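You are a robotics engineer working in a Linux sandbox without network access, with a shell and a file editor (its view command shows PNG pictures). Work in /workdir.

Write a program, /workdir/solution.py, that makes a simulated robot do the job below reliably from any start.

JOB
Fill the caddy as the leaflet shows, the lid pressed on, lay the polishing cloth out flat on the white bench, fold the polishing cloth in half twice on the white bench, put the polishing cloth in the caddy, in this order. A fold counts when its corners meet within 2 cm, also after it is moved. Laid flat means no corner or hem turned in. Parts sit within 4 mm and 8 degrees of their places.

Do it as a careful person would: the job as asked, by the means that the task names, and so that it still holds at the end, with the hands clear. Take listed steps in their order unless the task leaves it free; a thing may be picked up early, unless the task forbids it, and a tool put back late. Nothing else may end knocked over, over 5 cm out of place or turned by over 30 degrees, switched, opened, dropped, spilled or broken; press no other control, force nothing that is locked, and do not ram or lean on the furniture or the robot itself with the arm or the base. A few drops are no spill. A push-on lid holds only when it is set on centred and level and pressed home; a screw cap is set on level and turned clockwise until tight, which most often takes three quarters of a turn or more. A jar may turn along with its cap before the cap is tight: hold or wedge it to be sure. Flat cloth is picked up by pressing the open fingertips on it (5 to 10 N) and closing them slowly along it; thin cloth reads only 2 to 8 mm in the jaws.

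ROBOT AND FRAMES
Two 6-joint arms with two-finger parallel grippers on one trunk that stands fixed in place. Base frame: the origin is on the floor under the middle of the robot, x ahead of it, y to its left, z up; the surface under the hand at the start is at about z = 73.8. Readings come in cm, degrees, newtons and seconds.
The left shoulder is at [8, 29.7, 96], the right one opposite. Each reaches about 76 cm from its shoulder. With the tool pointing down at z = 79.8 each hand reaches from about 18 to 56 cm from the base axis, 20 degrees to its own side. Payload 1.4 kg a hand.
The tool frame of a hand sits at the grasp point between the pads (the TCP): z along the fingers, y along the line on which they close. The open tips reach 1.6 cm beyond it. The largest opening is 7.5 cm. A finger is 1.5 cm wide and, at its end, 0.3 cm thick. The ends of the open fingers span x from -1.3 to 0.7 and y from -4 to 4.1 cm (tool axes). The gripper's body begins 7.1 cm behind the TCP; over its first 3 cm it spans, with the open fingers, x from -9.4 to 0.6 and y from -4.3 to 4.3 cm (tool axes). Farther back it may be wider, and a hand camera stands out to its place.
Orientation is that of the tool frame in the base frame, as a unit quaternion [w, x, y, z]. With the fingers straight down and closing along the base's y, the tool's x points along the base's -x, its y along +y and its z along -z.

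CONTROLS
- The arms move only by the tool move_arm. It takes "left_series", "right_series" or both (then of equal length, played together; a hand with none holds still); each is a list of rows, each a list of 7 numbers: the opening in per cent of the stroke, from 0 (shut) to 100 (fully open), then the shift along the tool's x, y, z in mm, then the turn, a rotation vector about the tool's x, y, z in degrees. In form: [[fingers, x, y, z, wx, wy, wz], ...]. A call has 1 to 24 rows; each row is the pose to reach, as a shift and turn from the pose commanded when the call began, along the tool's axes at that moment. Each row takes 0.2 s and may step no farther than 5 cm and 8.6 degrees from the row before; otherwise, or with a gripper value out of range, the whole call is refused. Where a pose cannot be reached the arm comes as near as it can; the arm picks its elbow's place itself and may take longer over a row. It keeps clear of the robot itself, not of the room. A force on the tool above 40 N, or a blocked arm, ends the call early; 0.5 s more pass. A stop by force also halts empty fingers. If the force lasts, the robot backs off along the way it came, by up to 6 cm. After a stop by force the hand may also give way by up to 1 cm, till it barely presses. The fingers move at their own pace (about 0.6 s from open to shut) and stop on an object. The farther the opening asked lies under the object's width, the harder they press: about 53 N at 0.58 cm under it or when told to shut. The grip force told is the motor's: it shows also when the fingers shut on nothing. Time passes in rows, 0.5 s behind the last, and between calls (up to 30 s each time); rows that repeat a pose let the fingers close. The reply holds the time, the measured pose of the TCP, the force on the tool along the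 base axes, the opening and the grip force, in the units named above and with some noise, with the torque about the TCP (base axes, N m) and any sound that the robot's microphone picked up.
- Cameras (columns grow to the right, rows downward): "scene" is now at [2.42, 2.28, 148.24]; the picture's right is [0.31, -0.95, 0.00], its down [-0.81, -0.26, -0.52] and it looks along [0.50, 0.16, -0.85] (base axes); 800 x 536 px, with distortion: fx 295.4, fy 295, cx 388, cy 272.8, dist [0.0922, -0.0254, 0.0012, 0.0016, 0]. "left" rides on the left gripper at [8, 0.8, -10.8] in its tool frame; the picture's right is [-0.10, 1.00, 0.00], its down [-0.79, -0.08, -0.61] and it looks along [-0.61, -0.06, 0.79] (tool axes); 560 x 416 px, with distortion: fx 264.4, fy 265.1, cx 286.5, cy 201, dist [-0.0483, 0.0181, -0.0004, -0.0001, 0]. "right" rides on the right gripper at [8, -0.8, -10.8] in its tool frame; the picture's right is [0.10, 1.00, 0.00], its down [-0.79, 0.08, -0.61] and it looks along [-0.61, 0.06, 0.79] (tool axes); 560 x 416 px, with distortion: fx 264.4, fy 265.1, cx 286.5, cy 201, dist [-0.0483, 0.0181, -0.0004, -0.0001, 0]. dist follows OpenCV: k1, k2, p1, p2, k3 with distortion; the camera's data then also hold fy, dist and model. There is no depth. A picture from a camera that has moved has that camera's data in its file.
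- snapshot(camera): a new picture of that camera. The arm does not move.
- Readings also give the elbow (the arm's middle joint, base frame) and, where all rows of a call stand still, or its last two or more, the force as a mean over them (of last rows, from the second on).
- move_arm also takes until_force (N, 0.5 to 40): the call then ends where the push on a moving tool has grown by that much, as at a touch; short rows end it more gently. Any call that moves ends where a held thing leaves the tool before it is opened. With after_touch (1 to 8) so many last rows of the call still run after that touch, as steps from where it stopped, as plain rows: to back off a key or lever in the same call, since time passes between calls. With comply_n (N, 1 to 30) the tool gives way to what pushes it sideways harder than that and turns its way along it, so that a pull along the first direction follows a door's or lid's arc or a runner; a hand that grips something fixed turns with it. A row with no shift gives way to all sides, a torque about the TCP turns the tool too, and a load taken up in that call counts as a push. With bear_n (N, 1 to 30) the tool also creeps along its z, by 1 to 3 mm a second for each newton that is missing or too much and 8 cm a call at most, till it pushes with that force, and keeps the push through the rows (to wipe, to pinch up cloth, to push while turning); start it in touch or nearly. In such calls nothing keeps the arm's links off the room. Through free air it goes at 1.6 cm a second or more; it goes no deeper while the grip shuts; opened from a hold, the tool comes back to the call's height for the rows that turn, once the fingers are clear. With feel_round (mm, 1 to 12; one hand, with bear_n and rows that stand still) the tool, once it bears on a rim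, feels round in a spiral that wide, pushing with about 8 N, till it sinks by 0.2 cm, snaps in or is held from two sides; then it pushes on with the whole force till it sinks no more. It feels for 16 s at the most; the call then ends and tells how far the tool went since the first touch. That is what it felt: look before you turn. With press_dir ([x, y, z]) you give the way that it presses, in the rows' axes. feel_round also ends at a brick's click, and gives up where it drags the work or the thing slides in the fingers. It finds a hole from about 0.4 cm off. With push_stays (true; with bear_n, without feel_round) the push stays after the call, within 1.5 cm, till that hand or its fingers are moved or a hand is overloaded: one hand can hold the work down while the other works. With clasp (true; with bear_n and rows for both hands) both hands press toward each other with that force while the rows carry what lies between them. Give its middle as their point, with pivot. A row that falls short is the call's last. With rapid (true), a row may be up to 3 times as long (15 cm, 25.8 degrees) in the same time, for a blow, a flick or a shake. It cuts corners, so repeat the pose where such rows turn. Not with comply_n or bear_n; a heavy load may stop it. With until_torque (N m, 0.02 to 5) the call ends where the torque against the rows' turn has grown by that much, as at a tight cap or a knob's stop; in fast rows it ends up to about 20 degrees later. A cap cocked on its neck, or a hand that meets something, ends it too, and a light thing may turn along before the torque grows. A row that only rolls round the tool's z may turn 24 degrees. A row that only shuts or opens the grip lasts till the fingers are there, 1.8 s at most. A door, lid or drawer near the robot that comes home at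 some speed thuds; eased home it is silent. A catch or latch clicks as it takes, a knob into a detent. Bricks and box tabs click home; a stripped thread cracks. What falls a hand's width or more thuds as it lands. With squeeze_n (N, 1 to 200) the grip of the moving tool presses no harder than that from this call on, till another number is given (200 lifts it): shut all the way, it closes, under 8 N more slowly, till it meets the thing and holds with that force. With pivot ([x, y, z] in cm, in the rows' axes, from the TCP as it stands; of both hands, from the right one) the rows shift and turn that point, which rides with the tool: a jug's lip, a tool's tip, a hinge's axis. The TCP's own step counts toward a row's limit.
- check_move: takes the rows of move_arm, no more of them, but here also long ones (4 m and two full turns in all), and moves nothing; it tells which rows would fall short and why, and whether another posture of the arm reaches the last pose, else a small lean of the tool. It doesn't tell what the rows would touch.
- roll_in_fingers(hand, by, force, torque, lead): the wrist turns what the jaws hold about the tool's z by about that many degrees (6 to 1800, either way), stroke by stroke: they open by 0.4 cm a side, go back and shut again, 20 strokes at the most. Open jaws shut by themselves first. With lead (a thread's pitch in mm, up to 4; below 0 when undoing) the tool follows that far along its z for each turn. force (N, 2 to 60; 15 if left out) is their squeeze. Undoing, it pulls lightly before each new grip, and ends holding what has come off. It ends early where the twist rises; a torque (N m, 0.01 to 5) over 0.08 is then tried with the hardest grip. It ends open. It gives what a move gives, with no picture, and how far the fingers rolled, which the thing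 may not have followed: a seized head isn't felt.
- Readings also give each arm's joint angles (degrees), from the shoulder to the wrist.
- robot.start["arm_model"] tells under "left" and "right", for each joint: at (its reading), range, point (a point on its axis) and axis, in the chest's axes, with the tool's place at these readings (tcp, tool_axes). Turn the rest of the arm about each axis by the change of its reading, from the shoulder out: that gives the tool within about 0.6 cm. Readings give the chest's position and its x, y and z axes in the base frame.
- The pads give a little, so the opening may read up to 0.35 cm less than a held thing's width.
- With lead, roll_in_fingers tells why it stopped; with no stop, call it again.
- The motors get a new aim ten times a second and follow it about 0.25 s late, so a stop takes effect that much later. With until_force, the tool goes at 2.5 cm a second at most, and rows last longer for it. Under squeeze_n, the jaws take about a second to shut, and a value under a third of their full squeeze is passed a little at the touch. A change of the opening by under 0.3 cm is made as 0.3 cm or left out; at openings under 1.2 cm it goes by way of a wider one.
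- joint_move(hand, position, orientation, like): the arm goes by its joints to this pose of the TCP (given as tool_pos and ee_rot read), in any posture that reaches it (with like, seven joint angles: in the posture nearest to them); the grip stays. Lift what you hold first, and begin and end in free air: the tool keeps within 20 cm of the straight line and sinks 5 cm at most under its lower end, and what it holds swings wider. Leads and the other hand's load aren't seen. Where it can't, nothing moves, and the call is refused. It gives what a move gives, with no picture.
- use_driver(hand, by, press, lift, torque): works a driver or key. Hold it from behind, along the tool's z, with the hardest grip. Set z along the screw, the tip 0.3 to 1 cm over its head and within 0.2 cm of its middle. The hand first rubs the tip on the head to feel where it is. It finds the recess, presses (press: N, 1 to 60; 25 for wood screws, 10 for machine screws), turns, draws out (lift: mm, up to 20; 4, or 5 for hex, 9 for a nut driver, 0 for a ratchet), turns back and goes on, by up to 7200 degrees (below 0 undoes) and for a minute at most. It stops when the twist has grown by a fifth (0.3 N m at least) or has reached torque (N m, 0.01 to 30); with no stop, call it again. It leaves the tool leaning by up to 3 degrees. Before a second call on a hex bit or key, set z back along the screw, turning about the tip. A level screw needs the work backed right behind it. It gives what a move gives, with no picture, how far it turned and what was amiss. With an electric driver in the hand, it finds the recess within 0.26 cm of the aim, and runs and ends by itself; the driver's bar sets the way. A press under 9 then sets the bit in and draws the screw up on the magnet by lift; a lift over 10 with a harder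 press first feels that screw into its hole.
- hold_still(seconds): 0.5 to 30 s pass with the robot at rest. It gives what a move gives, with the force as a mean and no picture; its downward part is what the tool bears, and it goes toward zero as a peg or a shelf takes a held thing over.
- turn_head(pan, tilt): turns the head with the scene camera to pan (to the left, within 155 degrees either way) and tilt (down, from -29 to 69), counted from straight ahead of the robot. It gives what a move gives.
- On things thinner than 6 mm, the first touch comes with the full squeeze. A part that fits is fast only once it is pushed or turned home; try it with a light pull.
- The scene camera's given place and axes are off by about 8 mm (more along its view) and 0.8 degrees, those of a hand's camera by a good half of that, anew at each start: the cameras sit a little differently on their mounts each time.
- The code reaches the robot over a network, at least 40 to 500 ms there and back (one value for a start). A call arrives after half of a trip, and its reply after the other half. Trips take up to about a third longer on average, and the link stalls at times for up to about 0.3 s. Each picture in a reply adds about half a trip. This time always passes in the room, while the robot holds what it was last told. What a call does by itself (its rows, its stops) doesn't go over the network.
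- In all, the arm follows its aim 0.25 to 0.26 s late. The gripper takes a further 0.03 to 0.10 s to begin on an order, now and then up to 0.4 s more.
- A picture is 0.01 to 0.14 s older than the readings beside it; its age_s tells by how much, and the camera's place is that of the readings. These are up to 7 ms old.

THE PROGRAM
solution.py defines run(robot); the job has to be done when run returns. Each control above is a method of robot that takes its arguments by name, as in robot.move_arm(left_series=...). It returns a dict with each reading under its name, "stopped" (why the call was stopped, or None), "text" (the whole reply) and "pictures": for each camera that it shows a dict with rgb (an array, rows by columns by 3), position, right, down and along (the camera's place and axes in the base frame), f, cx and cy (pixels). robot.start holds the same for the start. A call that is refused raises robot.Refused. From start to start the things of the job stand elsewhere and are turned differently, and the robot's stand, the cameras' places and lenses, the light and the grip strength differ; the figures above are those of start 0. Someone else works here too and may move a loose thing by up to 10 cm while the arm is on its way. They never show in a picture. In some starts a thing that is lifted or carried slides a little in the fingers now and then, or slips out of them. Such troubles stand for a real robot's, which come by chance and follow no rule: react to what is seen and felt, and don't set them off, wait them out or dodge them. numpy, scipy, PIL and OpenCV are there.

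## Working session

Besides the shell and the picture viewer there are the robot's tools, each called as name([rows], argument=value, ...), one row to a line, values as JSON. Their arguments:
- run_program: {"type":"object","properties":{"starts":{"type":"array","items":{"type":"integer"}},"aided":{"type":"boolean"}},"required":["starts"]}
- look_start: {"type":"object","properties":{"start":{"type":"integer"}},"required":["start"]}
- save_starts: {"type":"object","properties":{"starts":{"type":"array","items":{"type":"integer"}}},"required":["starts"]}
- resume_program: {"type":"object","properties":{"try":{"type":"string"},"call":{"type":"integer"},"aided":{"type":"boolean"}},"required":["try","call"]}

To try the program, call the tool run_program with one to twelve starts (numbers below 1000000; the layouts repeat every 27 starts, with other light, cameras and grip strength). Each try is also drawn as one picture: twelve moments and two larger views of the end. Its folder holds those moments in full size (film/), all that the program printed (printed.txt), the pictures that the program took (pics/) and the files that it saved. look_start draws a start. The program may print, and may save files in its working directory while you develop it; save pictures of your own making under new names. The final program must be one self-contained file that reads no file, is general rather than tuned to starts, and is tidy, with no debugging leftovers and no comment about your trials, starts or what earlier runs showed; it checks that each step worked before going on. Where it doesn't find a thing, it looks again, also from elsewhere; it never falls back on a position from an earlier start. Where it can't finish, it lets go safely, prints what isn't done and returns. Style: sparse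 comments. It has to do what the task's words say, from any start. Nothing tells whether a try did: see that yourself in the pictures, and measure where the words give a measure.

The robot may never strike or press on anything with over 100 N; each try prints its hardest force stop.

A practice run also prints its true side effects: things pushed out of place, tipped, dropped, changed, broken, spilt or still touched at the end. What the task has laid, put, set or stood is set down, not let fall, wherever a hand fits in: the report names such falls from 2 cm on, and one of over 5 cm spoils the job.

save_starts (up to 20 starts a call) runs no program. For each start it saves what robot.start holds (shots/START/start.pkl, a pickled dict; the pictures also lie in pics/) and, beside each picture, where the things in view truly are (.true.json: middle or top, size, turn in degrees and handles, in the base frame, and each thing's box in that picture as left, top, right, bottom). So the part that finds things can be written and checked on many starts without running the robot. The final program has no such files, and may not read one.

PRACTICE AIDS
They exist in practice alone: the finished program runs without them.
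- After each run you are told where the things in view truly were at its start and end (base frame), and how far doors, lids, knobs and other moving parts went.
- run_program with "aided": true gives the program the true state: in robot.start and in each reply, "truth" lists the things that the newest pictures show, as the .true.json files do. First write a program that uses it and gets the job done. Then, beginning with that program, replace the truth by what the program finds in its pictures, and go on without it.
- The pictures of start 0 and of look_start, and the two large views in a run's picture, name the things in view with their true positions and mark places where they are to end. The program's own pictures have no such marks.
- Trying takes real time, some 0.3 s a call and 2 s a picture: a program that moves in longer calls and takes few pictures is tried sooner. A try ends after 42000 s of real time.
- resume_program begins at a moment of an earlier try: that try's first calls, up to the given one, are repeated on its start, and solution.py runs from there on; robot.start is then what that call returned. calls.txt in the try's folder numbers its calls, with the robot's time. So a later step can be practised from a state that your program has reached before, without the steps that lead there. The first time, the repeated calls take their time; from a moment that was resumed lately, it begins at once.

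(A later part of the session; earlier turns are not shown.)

```bash
cd /workdir && ls -la . dev runs && wc -l dev/*.py && cat dev/kin.py dev/view.py
```

```text
.:
total 44
drwxr-xr-x  8 agent agent  4096 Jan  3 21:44 .
drwxr-xr-x 22 root  root   4096 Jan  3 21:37 ..
drwxr-xr-x  2 agent agent  4096 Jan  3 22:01 dev
drwxr-xr-x  2 agent agent  4096 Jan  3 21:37 pics
drwxr-xr-x  8 agent agent  4096 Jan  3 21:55 runs
drwxr-xr-x 58 agent agent  4096 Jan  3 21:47 shots
-rw-r--r--  1 agent agent 10383 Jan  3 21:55 solution.py
drwxr-xr-x  3 agent agent  4096 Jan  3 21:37 start0
drwxr-xr-x  2 agent agent  4096 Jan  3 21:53 v

dev:
total 100
drwxr-xr-x 2 agent agent  4096 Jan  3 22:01 .
drwxr-xr-x 8 agent agent  4096 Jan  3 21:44 ..
-rw-r--r-- 1 agent agent  4104 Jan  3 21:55 arm0.py
-rw-r--r-- 1 agent agent  2527 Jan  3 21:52 cal1.py
-rw-r--r-- 1 agent agent  1264 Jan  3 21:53 cal2.py
-rw-r--r-- 1 agent agent  1537 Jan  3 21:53 cal3.py
-rw-r--r-- 1 agent agent  1221 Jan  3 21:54 cal3b.py
-rw-r--r-- 1 agent agent  2951 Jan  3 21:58 cal4.py
-rw-r--r-- 1 agent agent  1140 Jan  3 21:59 cal5.py
-rw-r--r-- 1 agent agent  1021 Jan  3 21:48 e1.py
-rw-r--r-- 1 agent agent  1881 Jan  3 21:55 e2.py
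-rw-r--r-- 1 agent agent  2415 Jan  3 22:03 find.py
-rw-r--r-- 1 agent agent   770 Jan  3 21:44 k0.py
-rw-r--r-- 1 agent agent  4398 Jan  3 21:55 kin.py
-rw-r--r-- 1 agent agent 10957 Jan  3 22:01 shapes.py
-rw-r--r-- 1 agent agent  2996 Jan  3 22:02 t1.py
-rw-r--r-- 1 agent agent   263 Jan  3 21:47 truth.py
-rw-r--r-- 1 agent agent   985 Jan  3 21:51 util.py
-rw-r--r-- 1 agent agent  2975 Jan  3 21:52 view.py
-rw-r--r-- 1 agent agent  7631 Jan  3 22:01 world.py

runs:
total 32
drwxr-xr-x 8 agent agent 4096 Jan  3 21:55 .
drwxr-xr-x 8 agent agent 4096 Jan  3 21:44 ..
drwxr-xr-x 4 agent agent 4096 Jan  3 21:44 003_start0
drwxr-xr-x 4 agent agent 4096 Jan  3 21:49 005_start0
drwxr-xr-x 4 agent agent 4096 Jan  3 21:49 005_start1
drwxr-xr-x 4 agent agent 4096 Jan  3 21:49 005_start3
drwxr-xr-x 4 agent agent 4096 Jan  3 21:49 005_start5
drwxr-xr-x 4 agent agent 4096 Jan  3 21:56 006_start3
   94 dev/arm0.py
   44 dev/cal1.py
   24 dev/cal2.py
   35 dev/cal3.py
   23 dev/cal3b.py
   51 dev/cal4.py
   20 dev/cal5.py
   25 dev/e1.py
   39 dev/e2.py
   54 dev/find.py
   20 dev/k0.py
  156 dev/kin.py
  236 dev/shapes.py
   48 dev/t1.py
    7 dev/truth.py
   15 dev/util.py
   64 dev/view.py
  163 dev/world.py
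 1118 total
import numpy as np
import cv2
from scipy import ndimage, optimize
from scipy.spatial.transform import Rotation

HANDS = ("left", "right")
SIDE = {"left": 1.0, "right": -1.0}
UP = np.array([0.0, 0.0, 1.0])


# ---------------------------------------------------------------- geometry

def unit(v):
    v = np.asarray(v, float)
    return v / np.maximum(np.linalg.norm(v, axis=-1, keepdims=True), 1e-9)


def norm(v):
    return np.linalg.norm(v, axis=-1)


def rot_x(a):
    c, s = np.cos(np.radians(a)), np.sin(np.radians(a))
    return np.array([[1, 0, 0], [0, c, -s], [0, s, c]])


def rot_y(a):
    c, s = np.cos(np.radians(a)), np.sin(np.radians(a))
    return np.array([[c, 0, s], [0, 1, 0], [-s, 0, c]])


def rot_z(a):
    c, s = np.cos(np.radians(a)), np.sin(np.radians(a))
    return np.array([[c, -s, 0], [s, c, 0], [0, 0, 1]])


def rot_vec(v):
    return cv2.Rodrigues(np.radians(np.asarray(v, float)))[0]


def turn_of(R):
    return np.degrees(Rotation.from_matrix(R).as_rotvec())


def pose(R=None, p=(0, 0, 0)):
    T = np.eye(4)
    if R is not None:
        T[:3, :3] = R
    T[:3, 3] = p
    return T


def inv(T):
    return pose(T[:3, :3].T, -T[:3, :3].T @ T[:3, 3])


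def apply(T, pts):
    return np.asarray(pts, float) @ T[:3, :3].T + T[:3, 3]


def shifted(T, d):
    return pose(T[:3, :3], T[:3, 3] + d)


def twist(v):
    return pose(rot_vec(v[3:]), v[:3])


def untwist(T):
    return np.r_[T[:3, 3], turn_of(T[:3, :3])]


def blend(A, B, t):
    return A @ twist(t * untwist(inv(A) @ B))


def wrap(a, period=360.0):
    return (a + period / 2) % period - period / 2


def heading(v):
    return np.degrees(np.arctan2(v[1], v[0]))


def toward(a):
    return np.array([np.cos(np.radians(a)), np.sin(np.radians(a)), 0.0])


def tool_axes(azimuth, tilt):
    """Jaws level, fingers leaning from straight down toward the azimuth."""
    return rot_z(azimuth) @ rot_y(-tilt) @ np.diag([-1.0, 1.0, -1.0])


# ---------------------------------------------------------------- arm model

SHOULDER_OUT, UPPER_ARM, WRIST_LINK = 2.0, 26.4, 7.4
FOREARM = np.array([24.5, 0.0, 6.0])
WRIST_TO_TCP = np.array([4.4, 0.0, 16.63])
TOOL_AT_ZERO = np.array([[0.0, 0, 1], [0, 1, 0], [-1, 0, 0]])
JOINT_MIN = np.array([-145.0, -52, 16, -87, -86, -116])
JOINT_MAX = np.array([145.0, 116, 172, 87, 86, 116])


def arm_root(hand):
    return np.array([6.0, 30.0 * SIDE[hand], 96.0])


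def chain(hand, q):
    """Tool pose and the points shoulder, elbow, forearm's end, wrist."""
    R = rot_z(q[0])
    shoulder = arm_root(hand) + R[:, 0] * SHOULDER_OUT
    R = R @ rot_y(q[1])
    elbow = shoulder + R[:, 2] * UPPER_ARM
    R = R @ rot_y(q[2] - 90)
    fore = elbow + R @ FOREARM
    R = R @ rot_y(q[3])
    wrist = fore + R[:, 0] * WRIST_LINK
    R = R @ rot_z(q[4]) @ rot_x(q[5]) @ TOOL_AT_ZERO
    return pose(R, wrist + R @ WRIST_TO_TCP), np.array([shoulder, elbow, fore, wrist])


def fk(hand, q):
    return chain(hand, q)[0]


def ik(hand, T, strict=True):
    R = T[:3, :3]
    w = T[:3, 3] - R @ WRIST_TO_TCP - arm_root(hand)
    q1 = heading(w)
    M = rot_z(-q1) @ R @ TOOL_AT_ZERO.T
    q5 = np.degrees(np.arcsin(np.clip(M[1, 0], -1, 1)))
    pitch = np.degrees(np.arctan2(-M[2, 0], M[0, 0]))
    q6 = np.degrees(np.arctan2(-M[1, 2], M[1, 1]))
    out = np.hypot(w[0], w[1]) - SHOULDER_OUT - WRIST_LINK * np.cos(np.radians(pitch))
    up = w[2] + WRIST_LINK * np.sin(np.radians(pitch))
    a, b = UPPER_ARM, norm(FOREARM)
    c = (out * out + up * up - a * a - b * b) / (2 * a * b)
    if strict and abs(c) > 1:
        return None
    bend = np.arccos(np.clip(c, -1, 1))
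    q2 = np.degrees(np.arctan2(out, up) - np.arctan2(b * np.sin(bend), a + b * np.cos(bend)))
    q3 = np.degrees(bend + np.arctan2(FOREARM[2], FOREARM[0]))
    q = np.array([q1, q2, q3, wrap(pitch + 90 - q2 - q3), q5, q6])
    if strict and ((q < JOINT_MIN) | (q > JOINT_MAX)).any():
        return None
    return q


def jacobian(hand, q):
    """Shift (cm) and turn (degrees) of the tool in base axes for each degree of a joint."""
    T, (shoulder, elbow, fore, wrist) = chain(hand, q)
    plane = rot_z(q[0])
    axes = np.array([UP, plane[:, 1], plane[:, 1], plane[:, 1],
                     (plane @ rot_y(q[1] + q[2] + q[3] - 90))[:, 2], T[:3, 2]])
    at = np.array([arm_root(hand), shoulder, elbow, fore, wrist, wrist])
    return np.vstack([np.radians(np.cross(axes, T[:3, 3] - at)).T, axes.T])


# ---------------------------------------------------------------- pictures

class View:
    """A picture with its camera; T takes camera axes to the frame in use."""

    def __init__(self, picture):
        self.rgb = np.asarray(picture["rgb"])
        self.height, self.width = self.rgb.shape[:2]
        self.focal = np.array([picture["f"], picture.get("fy", picture["f"])])
        self.centre = np.array([picture["cx"], picture["cy"]])
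        self.dist = np.asarray(picture.get("dist", np.zeros(5)), float)
        u, _, vt = np.linalg.svd(np.column_stack([picture[k] for k in ("right", "down", "along")]))
        self.told = pose(u @ vt, picture["position"])
        self.T = self.told.copy()
        self.clear = np.ones((self.height, self.width), bool)
        self.smooth = cv2.GaussianBlur(self.rgb.astype(np.float32), (0, 0), 0.6)

    def pixels(self, local):
        xy = local[..., :2] / np.maximum(local[..., 2:], 0.05)
        x, y = xy[..., 0], xy[..., 1]
        k1, k2, p1, p2, k3 = self.dist
        r2 = np.minimum(x * x + y * y, 2.6)
        bent = xy * (1 + r2 * (k1 + r2 * (k2 + r2 * k3)))[..., None]
        x, y = np.clip(x, -2, 2), np.clip(y, -2, 2)
        bent += np.stack([2 * p1 * x * y + p2 * (r2 + 2 * x * x), p1 * (r2 + 2 * y * y) + 2 * p2 * x * y], -1)
        return bent * self.focal + self.centre

    def project(self, points):
        return self.pixels(apply(inv(self.T), points))

    def rays(self, px):
        K = np.array([[self.focal[0], 0, self.centre[0]], [0, self.focal[1], self.centre[1]], [0, 0, 1]])
        px = np.asarray(px, float)
        xy = cv2.undistortPoints(px.reshape(-1, 1, 2), K, self.dist).reshape(px.shape)
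        return np.concatenate([xy, np.ones_like(xy[..., :1])], -1) @ self.T[:3, :3].T

    def at_height(self, px, z):
        d = self.rays(px)
        return self.T[:3, 3] + d * ((z - self.T[2, 3]) / np.minimum(d[..., 2:], -1e-3))

    def shows(self, px):
        c = np.round(px).astype(int)
        inside = (c[..., 0] > 2) & (c[..., 0] < self.width - 3) & (c[..., 1] > 2) & (c[..., 1] < self.height - 3)
        return inside & self.clear[np.clip(c[..., 1], 0, self.height - 1), np.clip(c[..., 0], 0, self.width - 1)]

    def hull(self, local, margin=0):
        """Mask of the convex body whose points are given in camera axes."""
        mask = np.zeros((self.height, self.width), np.uint8)
        local = local[local[:, 2] > 0.5]
        if len(local) > 2:
            rim = cv2.convexHull(np.round(np.clip(self.pixels(local), -9000, 9000)).astype(np.int32))
            cv2.fillConvexPoly(mask, rim, 1)
            if margin:
                cv2.polylines(mask, [rim], True, int(margin > 0), 2 * abs(int(margin)))
        return mask > 0


def sample(image, px):
    px = np.asarray(px, np.float32)
    flat = px.reshape(len(px), -1, 2)
    out = cv2.remap(image, flat, None, cv2.INTER_LINEAR, borderMode=cv2.BORDER_REPLICATE)
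    return out.reshape(px.shape[:-1] + image.shape[2:])
```

```bash
cd /workdir && cat dev/shapes.py dev/world.py
```

```text
# ---------------------------------------------------------------- shapes and edge fitting

def stroke(points, step, closed=False):
    """Points and directions along a polyline."""
    points = np.asarray(points, float)
    P, D = [], []
    for a, b in zip(points, np.roll(points, -1, 0)[:None if closed else -1]):
        n = max(1, int(round(norm(b - a) / step)))
        P.append(a + (np.arange(n)[:, None] + 0.5) / n * (b - a))
        D.append(np.tile(unit(b - a), (n, 1)))
    return np.vstack(P), np.vstack(D)


def ring(centre, radius, n):
    a = (np.arange(n) + 0.5) * 2 * np.pi / n
    c, s = np.cos(a), np.sin(a)
    return np.c_[c, s, 0 * a] * radius + centre, np.c_[-s, c, 0 * a]


def rectangle(centre, half):
    return np.array([[-1, -1, 0], [1, -1, 0], [1, 1, 0], [-1, 1, 0]]) * np.r_[half[:2], 0] + centre


def joined(parts):
    return np.vstack([p for p, _ in parts]), np.vstack([d for _, d in parts])


class Lathe:
    """A round body standing on its origin, from (radius, height) pairs."""

    def __init__(self, profile, rims, colours):
        self.profile = np.array(profile, float)
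        self.rims = rims
        self.colours = colours.split()
        self.radius, self.height = self.profile.max(0)
        self.corners = np.vstack([ring([0, 0, z], r, 16)[0] for r, z in self.profile])

    def skin(self):
        """Colour, points and normals of each band and of the top."""
        out = []
        for (r0, z0), (r1, z1), colour in zip(self.profile, self.profile[1:], self.colours):
            round_ = ring([0, 0, 0], 1, 10)[0]
            P = np.vstack([round_ * (r0 + t * (r1 - r0)) + UP * (z0 + t * (z1 - z0)) for t in (0.3, 0.7)])
            out.append((colour, P, np.tile(unit(round_ * (z1 - z0) + UP * (r0 - r1)), (2, 1))))
        top = np.vstack([ring(UP * self.height, self.profile[-1, 0] * t, 8)[0] for t in (0.35, 0.78)])
        return [b for b in out + [(self.colours[-1], top, np.tile(UP, (16, 1)))] if b[0] != "-"]

    def width(self, z):
        return 2 * np.interp(z, self.profile[:, 1], self.profile[:, 0])

    def distance(self, p):
        out = norm(p[..., :2]) - self.width(p[..., 2]) / 2
        over = np.abs(p[..., 2] - self.height / 2) - self.height / 2
        return np.hypot(np.maximum(out, 0), np.maximum(over, 0)) + np.minimum(np.maximum(out, over), 0)

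    def edges(self, eye):
        parts = [ring([0, 0, z], r, int(12 + 10 * r)) for r, z in self.profile[self.rims]]
        for (r0, z0), (r1, z1) in zip(self.profile, self.profile[1:]):
            c = (r0 + (r1 - r0) / (z1 - z0) * (eye[2] - z0)) / max(norm(eye[:2]), 1e-6)
            if z1 - z0 > 0.25 and abs(c) < 1:
                for side in (-1, 1):
                    d = toward(heading(eye) + side * np.degrees(np.arccos(c)))
                    parts.append(stroke([d * r0 + UP * z0, d * r1 + UP * z1], 0.25))
        P, D = joined(parts)
        way = P[:, None] + unit(eye - P)[:, None] * np.geomspace(0.15, 10, 18)[:, None]
        seen = self.distance(way).min(1) > -0.03
        return P[seen], D[seen]


class Box:
    def __init__(self, size, colour=None, step=0.35, top=()):
        self.colour = colour
        self.half = np.array(size, float) / 2
        self.height, self.radius = size[2], norm(self.half[:2])
        self.step, self.top = step, list(top)
        self.corners = np.vstack([rectangle([0, 0, z], self.half) for z in (0, self.height)])

    def skin(self):
        grid = np.array([[a, b, s] for a in (-0.75, 0, 0.75) for b in (-0.75, 0, 0.75) for s in (-1, 1)])
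        P = np.vstack([np.roll(grid, k, 1) for k in range(3)])
        return [(self.colour, P * self.half + UP * self.half[2], np.trunc(P))]

    def distance(self, p):
        d = np.abs(p - UP * self.half[2]) - self.half
        return norm(np.maximum(d, 0)) + np.minimum(d.max(-1), 0)

    def edges(self, eye):
        middle = UP * self.half[2]
        eye = eye - middle
        parts = list(self.top) if eye[2] > self.half[2] else []
        for k in range(3):
            i, j = (k + 1) % 3, (k + 2) % 3
            for a, b in ((-1, -1), (-1, 1), (1, -1), (1, 1)):
                if a * eye[i] > self.half[i] or b * eye[j] > self.half[j]:
                    ends = np.zeros((2, 3))
                    ends[:, i], ends[:, j], ends[:, k] = a, b, (-0.94, 0.94)
                    parts.append(stroke(ends * self.half + middle, self.step))
        return joined(parts)


class Wire:
    def __init__(self, parts):
        self.parts = joined(parts)

    def edges(self, eye):
        return self.parts


def contrast(a, b):
    """Colour step between two sides of an edge, nearly free of the light's level."""
    level = (a + b).mean(-1, keepdims=True) / 2 + 25
    d = (b - a) / level
    mean = (a + b) / 2 / level
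    light = (d * mean).sum(-1) / np.maximum((mean * mean).sum(-1), 1e-3)
    return np.hypot(d.mean(-1), 1.6 * norm(d - light[..., None] * mean))


def edge_pixels(view, shape, T):
    """Visible edge points of a shape at T (camera axes): points, pixels, normals."""
    P, D = shape.edges(inv(T)[:3, 3])
    local = apply(T, P)
    px = view.pixels(local)
    along = unit(view.pixels(apply(T, P + 0.02 * D)) - px)
    seen = view.shows(px) & (local[:, 2] > 1)
    return P[seen], px[seen], np.c_[-along[seen, 1], along[seen, 0]]


def seek_edges(view, px, normal, reach):
    """Distance along each normal to the likeliest edge, and that edge's strength."""
    steps = np.arange(-reach - 2, reach + 2.01, 0.5)
    along = np.c_[normal[:, 1], -normal[:, 0]]
    grid = (px[:, None, None] + steps[:, None, None] * normal[:, None, None]
            + np.array([-1.5, 0, 1.5])[:, None] * along[:, None, None])
    line = sample(view.smooth, grid).mean(2)
    slope = norm(line[:, 4:] - line[:, :-4])
    low, mid, high = slope[:, :-2], slope[:, 1:-1], slope[:, 2:]
    strength = contrast(line[:, :-6], line[:, 6:]) * ((mid >= low) & (mid > high))
    at = steps[3:-3] + 0.25 * np.clip((high - low) / np.maximum(2 * mid - low - high, 1e-6), -1, 1)
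    strength *= view.shows(px[:, None] + at[..., None] * normal[:, None])
    best = np.argmax(np.sqrt(np.clip(strength - 0.04, 0, 0.5)) * np.exp(-(at / reach) ** 2), 1)
    rows = np.arange(len(px))
    return at[rows, best], strength[rows, best]


class Fit:
    def __init__(self, x, information, support, counts):
        self.x, self.information, self.support, self.counts = x, information, support, counts


def fit_edges(items, place, spread, reaches=(8, 5, 3, 2, 2), start=None):
    """Fits the parameters x of place(x), the poses of the items (view, shape) in camera axes."""
    spread = np.asarray(spread, float)
    x = np.zeros(len(spread)) if start is None else np.array(start, float)
    prior = np.diag(spread ** -2.0)
    for reach in reaches:
        marks = []
        for (view, shape), T in zip(items, place(x)):
            P, px, normal = edge_pixels(view, shape, T)
            d, strength = seek_edges(view, px, normal, reach) if len(P) else (np.zeros(0), np.zeros(0))
            marks.append((view, P, px + d[:, None] * normal, normal, np.clip((strength - 0.04) / 0.12, 0, 1)))

        def misses(y):
            return np.concatenate([((view.pixels(apply(T, P)) - goal) * normal).sum(1)
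                                   for (view, P, goal, normal, _), T in zip(marks, place(y))])

        trust = np.concatenate([m[4] for m in marks])
        r = misses(x)
        J = np.column_stack([(misses(x + 0.01 * e) - r) / 0.01 for e in np.eye(len(x))])
        step = np.zeros(len(x))
        for scale in (reach * 0.8, reach * 0.5, reach * 0.35, reach * 0.35):
            w = trust / (1 + ((r + J @ step) / scale) ** 2) ** 2
            information = J.T @ (w[:, None] * J) / 2.0
            step = -np.linalg.solve(information + prior, J.T @ (w * r) / 2.0 + prior @ x)
        x = x + step
    counts = [len(m[1]) for m in marks]
    good = np.split(trust * (np.abs(r + J @ step) < 1.0), np.cumsum(counts)[:-1])
    return Fit(x, information, [g.sum() / max(len(g), 8) for g in good], counts)


def edge_maps(view):
    """Edge strength across eight directions."""
    if not hasattr(view, "maps"):
        soft = cv2.GaussianBlur(view.smooth, (0, 0), 0.8)
        gx, gy = (cv2.Sobel(soft, cv2.CV_32F, *o, scale=0.2) for o in ((1, 0), (0, 1)))
        raw = []
        for a in np.arange(8) * np.pi / 8:
            g = gx * np.float32(np.cos(a)) + gy * np.float32(np.sin(a))
            raw.append(contrast(soft - g, soft + g))
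        view.maps = []
        for k in range(8):
            m = np.clip((raw[k] - 1.2 * raw[(k + 4) % 8] - 0.03) / 0.2, 0, 1).astype(np.float32)
            m = cv2.GaussianBlur(cv2.dilate(m * view.clear, np.ones((3, 3), np.uint8)), (0, 0), 1.0)
            view.maps.append(np.where(view.clear, m, 0.25))
        view.maps = np.array(view.maps, np.float32)
    return view.maps


def best_shift(view, shape, T, reach):
    """The shift in the picture that lays most of the shape's edges on edges, and its score."""
    _, px, normal = edge_pixels(view, shape, T)
    if len(px) < 8:
        return np.zeros(2), 0.0
    maps = np.pad(edge_maps(view), ((0, 0), (reach, reach), (reach, reach)), constant_values=0.25)
    kinds = np.round(np.arctan2(normal[:, 1], normal[:, 0]) / (np.pi / 8)).astype(int) % 8
    size = 2 * reach + 1
    score = sum(maps[k, y:y + size, x:x + size] for k, (x, y) in zip(kinds, np.round(px).astype(int))) / len(px)
    y, x = np.unravel_index(np.argmax(score), score.shape)
    return np.array([x - reach, y - reach], float), float(score[y, x])


def locate(view, shape, place, count):
    """Edge fit of parameters that have unit spread, searching widely where that spread is large."""
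    x0, ones = np.zeros(count), np.ones(count)
    P, px, _ = edge_pixels(view, shape, place(x0))
    if len(P) < 10:
        return None
    J = np.stack([(view.pixels(apply(place(0.01 * e), P)) - px) / 0.01 for e in np.eye(count)], -1)
    drift = J.mean(0)
    doubt = np.sqrt((J ** 2).sum() / len(P) / 2)
    starts = [x0]
    if doubt > 1.5:
        undo = np.linalg.pinv(drift)
        rest = (J - drift).reshape(-1, count) @ (np.eye(count) - undo @ drift)
        _, size, ways = np.linalg.svd(rest / np.sqrt(2 * len(P)), full_matrices=False)
        steps = [np.linspace(-2.2, 2.2, 2 * n + 1) if n else [0.0] for n in np.minimum(size[:2] * 0.7, 3).astype(int)]
        trials = []
        for x in (a * ways[0] + b * ways[1] for a in steps[0] for b in steps[1]):
            shift, score = best_shift(view, shape, place(x), int(min(3 * doubt + 2, 45)))
            x = x + undo @ shift
            trials.append((score - 0.004 * x @ x, x))
        starts = [x for _, x in sorted(trials, key=lambda t: -t[0])[:2]] + starts * int(doubt < 5)
    reaches = (7, 5, 3, 2, 2) if doubt > 3 else (4, 3, 2, 2)
    fits = [fit_edges([(view, shape)], lambda y: [place(y)], ones, reaches, x) for x in starts]
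    return max(fits, key=lambda f: f.support[0] - 0.004 * f.x @ f.x)


# ---------------------------------------------------------------- the things of the job

CADDY_TOP, CADDY_FLOOR = 3.0, 0.6
POCKET_ROW = 10.8
POCKET = {"tin": -7.2, "brush": -2.0, "flask": 2.5, "cork": 7.91}
TRAY_MIDDLE, TRAY_HALF = np.array([0.0, -4.0, CADDY_FLOOR]), 10.0
BENCH_HALF = np.array([33.9, 47.25])
LEAFLET_FACE = np.array([[0, -21, 0.2], [14.3, -21, 26.5], [14.3, 21, 26.5], [0, 21, 0.2]])
PARTS = ("tin", "lid", "brush", "flask", "cork")
SHAPES = {
    "bench": Wire([stroke(rectangle([0, 0, 0], BENCH_HALF), 1.0, True)]),
    "leaflet": Wire([stroke(LEAFLET_FACE, 1.0, True)]),
    "caddy": Box([21.4, 29.4, CADDY_TOP], "wood", 0.8, [
        ring([POCKET["tin"], POCKET_ROW, CADDY_TOP], 2.8, 48),
        ring([POCKET["brush"], POCKET_ROW, CADDY_TOP], 0.99, 28),
        ring([POCKET["flask"], POCKET_ROW, CADDY_TOP], 1.7, 36),
        stroke(rectangle([POCKET["cork"], POCKET_ROW, CADDY_TOP], [1.95, 2.65]), 0.4, True),
        stroke(rectangle([0, TRAY_MIDDLE[1], CADDY_TOP], [TRAY_HALF] * 2), 1.0, True)]),
    "stand": Box([5.0, 5.0, 2.4], "olive", top=[ring([0, 0, 2.4], 1.05, 16)]),
    "tin": Lathe([(2.65, 0), (2.68, 0.45), (2.68, 3.1), (2.65, 4.4)], [1, 2, 3], "- green - yellow"),
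    "lid": Lathe([(2.96, 0), (2.96, 1.1)], [0, 1], "green green"),
    "brush": Lathe([(0.85, 0), (0.85, 4.4), (1.02, 5.8), (1.12, 5.85), (1.16, 7.9), (1.5, 10.7), (1.0, 11)],
                   [0, 2], "red red - - bristle - bristle"),
    "flask": Lathe([(1.55, 0), (1.57, 2.5), (1.57, 5.1), (1.55, 5.7), (0.95, 6.9), (1.0, 6.95), (1.0, 8.3)],
                   [0, 1, 2, 6], "brown pale - brown - black black"),
    "cork": Box([3.6, 5.0, 4.8], "wood"),
}
FINGER_OUTLINE = np.array([[0.77, 1.96, -4.86], [0.7, 0.67, -1.58], [0.64, 0.13, 1.55], [0.0, 0, 1.37],
                           [-0.65, 0, 1.26], [-2.12, 0, -0.54], [-4.02, 0, -3.57]])
FINGER_BODY = np.vstack([FINGER_OUTLINE, [[0.8, 2.25, -5.6], [0.8, 2.3, -7.3], [0.8, 0, -7.3],
                                          [-6.2, 0, -7.0], [-6.2, 2.3, -7.0], [-0.65, 0.3, 1.26]]])
PALM = np.vstack([rectangle([-4.3, 0, z], [5.1, 4.4]) for z in (-6.5, -10.2)])
TRUNK = np.vstack([rectangle([3.5, 0, z], [12.3, 41]) for z in (85, 90)])


def both_fingers(points, gap):
    return [(points + [0, gap / 2, 0]) * [1, s, 1] for s in (1, -1)]


class World:
    """Kalman filter over the cameras' and joints' errors and the places of the things."""

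    PLAY = np.array([0.14, 0.14, 0.2, 0.25, 0.2, 0.2])

    def __init__(self, mounts):
        self.mounts = mounts
        self.x, self.P, self.slot = np.zeros(0), np.zeros((0, 0)), {}
        self.rest = {}
        self.seen_from = {hand: np.zeros(6) for hand in HANDS}
        self.reset("head", np.zeros(6), [0.5, 0.5, 0.8, 0.55, 0.55, 0.55])
        for hand in HANDS:
            self.reset((hand, "joints"), np.zeros(6), [0.8, 1.1, 1.2, 2.0, 1.8, 2.4])
            self.reset((hand, "play"), np.zeros(6), self.PLAY)
            self.reset((hand, "mount"), np.zeros(6), [0.3, 0.3, 0.5, 0.3, 0.3, 0.3])

    def reset(self, key, value, spread):
        if key not in self.slot:
            self.slot[key] = slice(len(self.x), len(self.x) + len(value))
            self.x, self.P = np.pad(self.x, (0, len(value))), np.pad(self.P, (0, len(value)))
        s = self.slot[key]
        self.x[s], self.P[s], self.P[:, s] = value, 0, 0
        self.loosen(key, spread)

    def loosen(self, key, spread):
        s = self.slot[key]
        self.P[s, s] += np.diag(np.square(spread))

    def put(self, name, T, spread=(0.6, 0.6, 5)):
        self.rest[name] = pose(T[:3, :3], UP * (T[2, 3] - self.level))
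        self.reset(name, [T[0, 3], T[1, 3], 0], spread)

    def forget(self, name):
        self.rest.pop(name, None)

    @property
    def level(self):
        return self.x[self.slot["bench"]][3]

    def place(self, name, x=None):
        x = self.x if x is None else x
        a = x[self.slot[name]]
        return pose(rot_z(a[2]), [a[0], a[1], x[self.slot["bench"]][3]]) @ self.rest[name]

    def mount(self, hand, x=None):
        return self.mounts[hand] @ twist((self.x if x is None else x)[self.slot[hand, "mount"]])

    def kinship(self, hand, q):
        return np.exp(-(norm(q - self.seen_from[hand]) / 45) ** 2)

    def joint_error(self, hand, q, x=None):
        x = self.x if x is None else x
        return x[self.slot[hand, "joints"]] + self.kinship(hand, q) * x[self.slot[hand, "play"]]

    def tool(self, hand, q, x=None):
        return fk(hand, q + self.joint_error(hand, q, x))

    def arm_moved(self, hand, q):
        keep = self.kinship(hand, q) * (0.85 if norm(q - self.seen_from[hand]) > 0.3 else 1)
        s = self.slot[hand, "play"]
        self.x[s] *= keep
        self.P[s] *= keep
        self.P[:, s] *= keep
        self.loosen((hand, "play"), self.PLAY * np.sqrt(1 - keep ** 2))
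        self.seen_from[hand] = q

    def camera(self, view, x=None):
        x = self.x if x is None else x
        if view.hand is None:
            return view.told @ twist(x[self.slot["head"]])
        return self.tool(view.hand, view.q, x) @ self.mount(view.hand, x)

    def keys_of(self, view):
        return ["head"] if view.hand is None else [(view.hand, k) for k in ("joints", "play", "mount")]

    def slope(self, measure, keys):
        H = np.zeros((len(measure(self.x)), len(self.x)))
        here = measure(self.x)
        for i in np.concatenate([np.arange(len(self.x))[self.slot[k]] for k in keys]):
            x = self.x.copy()
            x[i] += 0.01
            H[:, i] = (measure(x) - here) / 0.01
        return H

    def learn(self, miss, keys, noise):
        """Corrects the state so that miss(x) comes near zero; refuses what is too unlikely."""
        H = self.slope(miss, keys)
        S = H @ self.P @ H.T + np.diag(np.square(noise))
        r = miss(self.x)
        if r @ np.linalg.solve(S, r) > 20:
            return False
        gain = self.P @ H.T @ np.linalg.inv(S)
        self.x, self.P = self.x - gain @ r, self.P - gain @ S @ gain.T
        return True

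    def match(self, view, shape, relative, keys, need, noise, commit=True):
        """Fits the shape, seen at relative(x), and learns from it. Gives the share of edges found."""
        T0 = relative(self.x)
        back = inv(T0)
        H = self.slope(lambda x: untwist(back @ relative(x)), keys)
        L = np.linalg.cholesky(H @ self.P @ H.T + np.diag(np.square(noise)))
        fit = locate(view, shape, lambda y: T0 @ twist(L @ y), 6)
        if fit is None or fit.x @ fit.x > 36:
            return 0.0
        if commit and fit.support[0] >= need:
            gain = np.linalg.solve(L, H @ self.P).T
            self.x = self.x + gain @ fit.x
            self.P = self.P - gain @ (np.eye(6) - np.linalg.inv(np.eye(6) + fit.information / 3)) @ gain.T
            view.T = self.camera(view)
        return fit.support[0]

    def observe(self, view, name, need=0.5, commit=True):
        far = norm(self.place(name)[:3, 3] - view.T[:3, 3])
        lean = {"bench": 0.1, "caddy": 0.12, "leaflet": 1.5}.get(name, 0.6)
        noise = [0.02 + (0.006 if name == "leaflet" else 0.0012) * far] * 3 + [lean] * 3
        return self.match(view, SHAPES[name], lambda x: inv(self.camera(view, x)) @ self.place(name, x),
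                          self.keys_of(view) + ["bench", name], need, noise, commit)

    def observe_fingers(self, view, gap):
        shape = Wire([stroke(P, 0.3) for P in both_fingers(FINGER_OUTLINE, gap)])
        return self.match(view, shape, lambda x: inv(self.mount(view.hand, x)), [(view.hand, "mount")],
                          0.7, [0.04] * 3 + [0.3] * 3)
```

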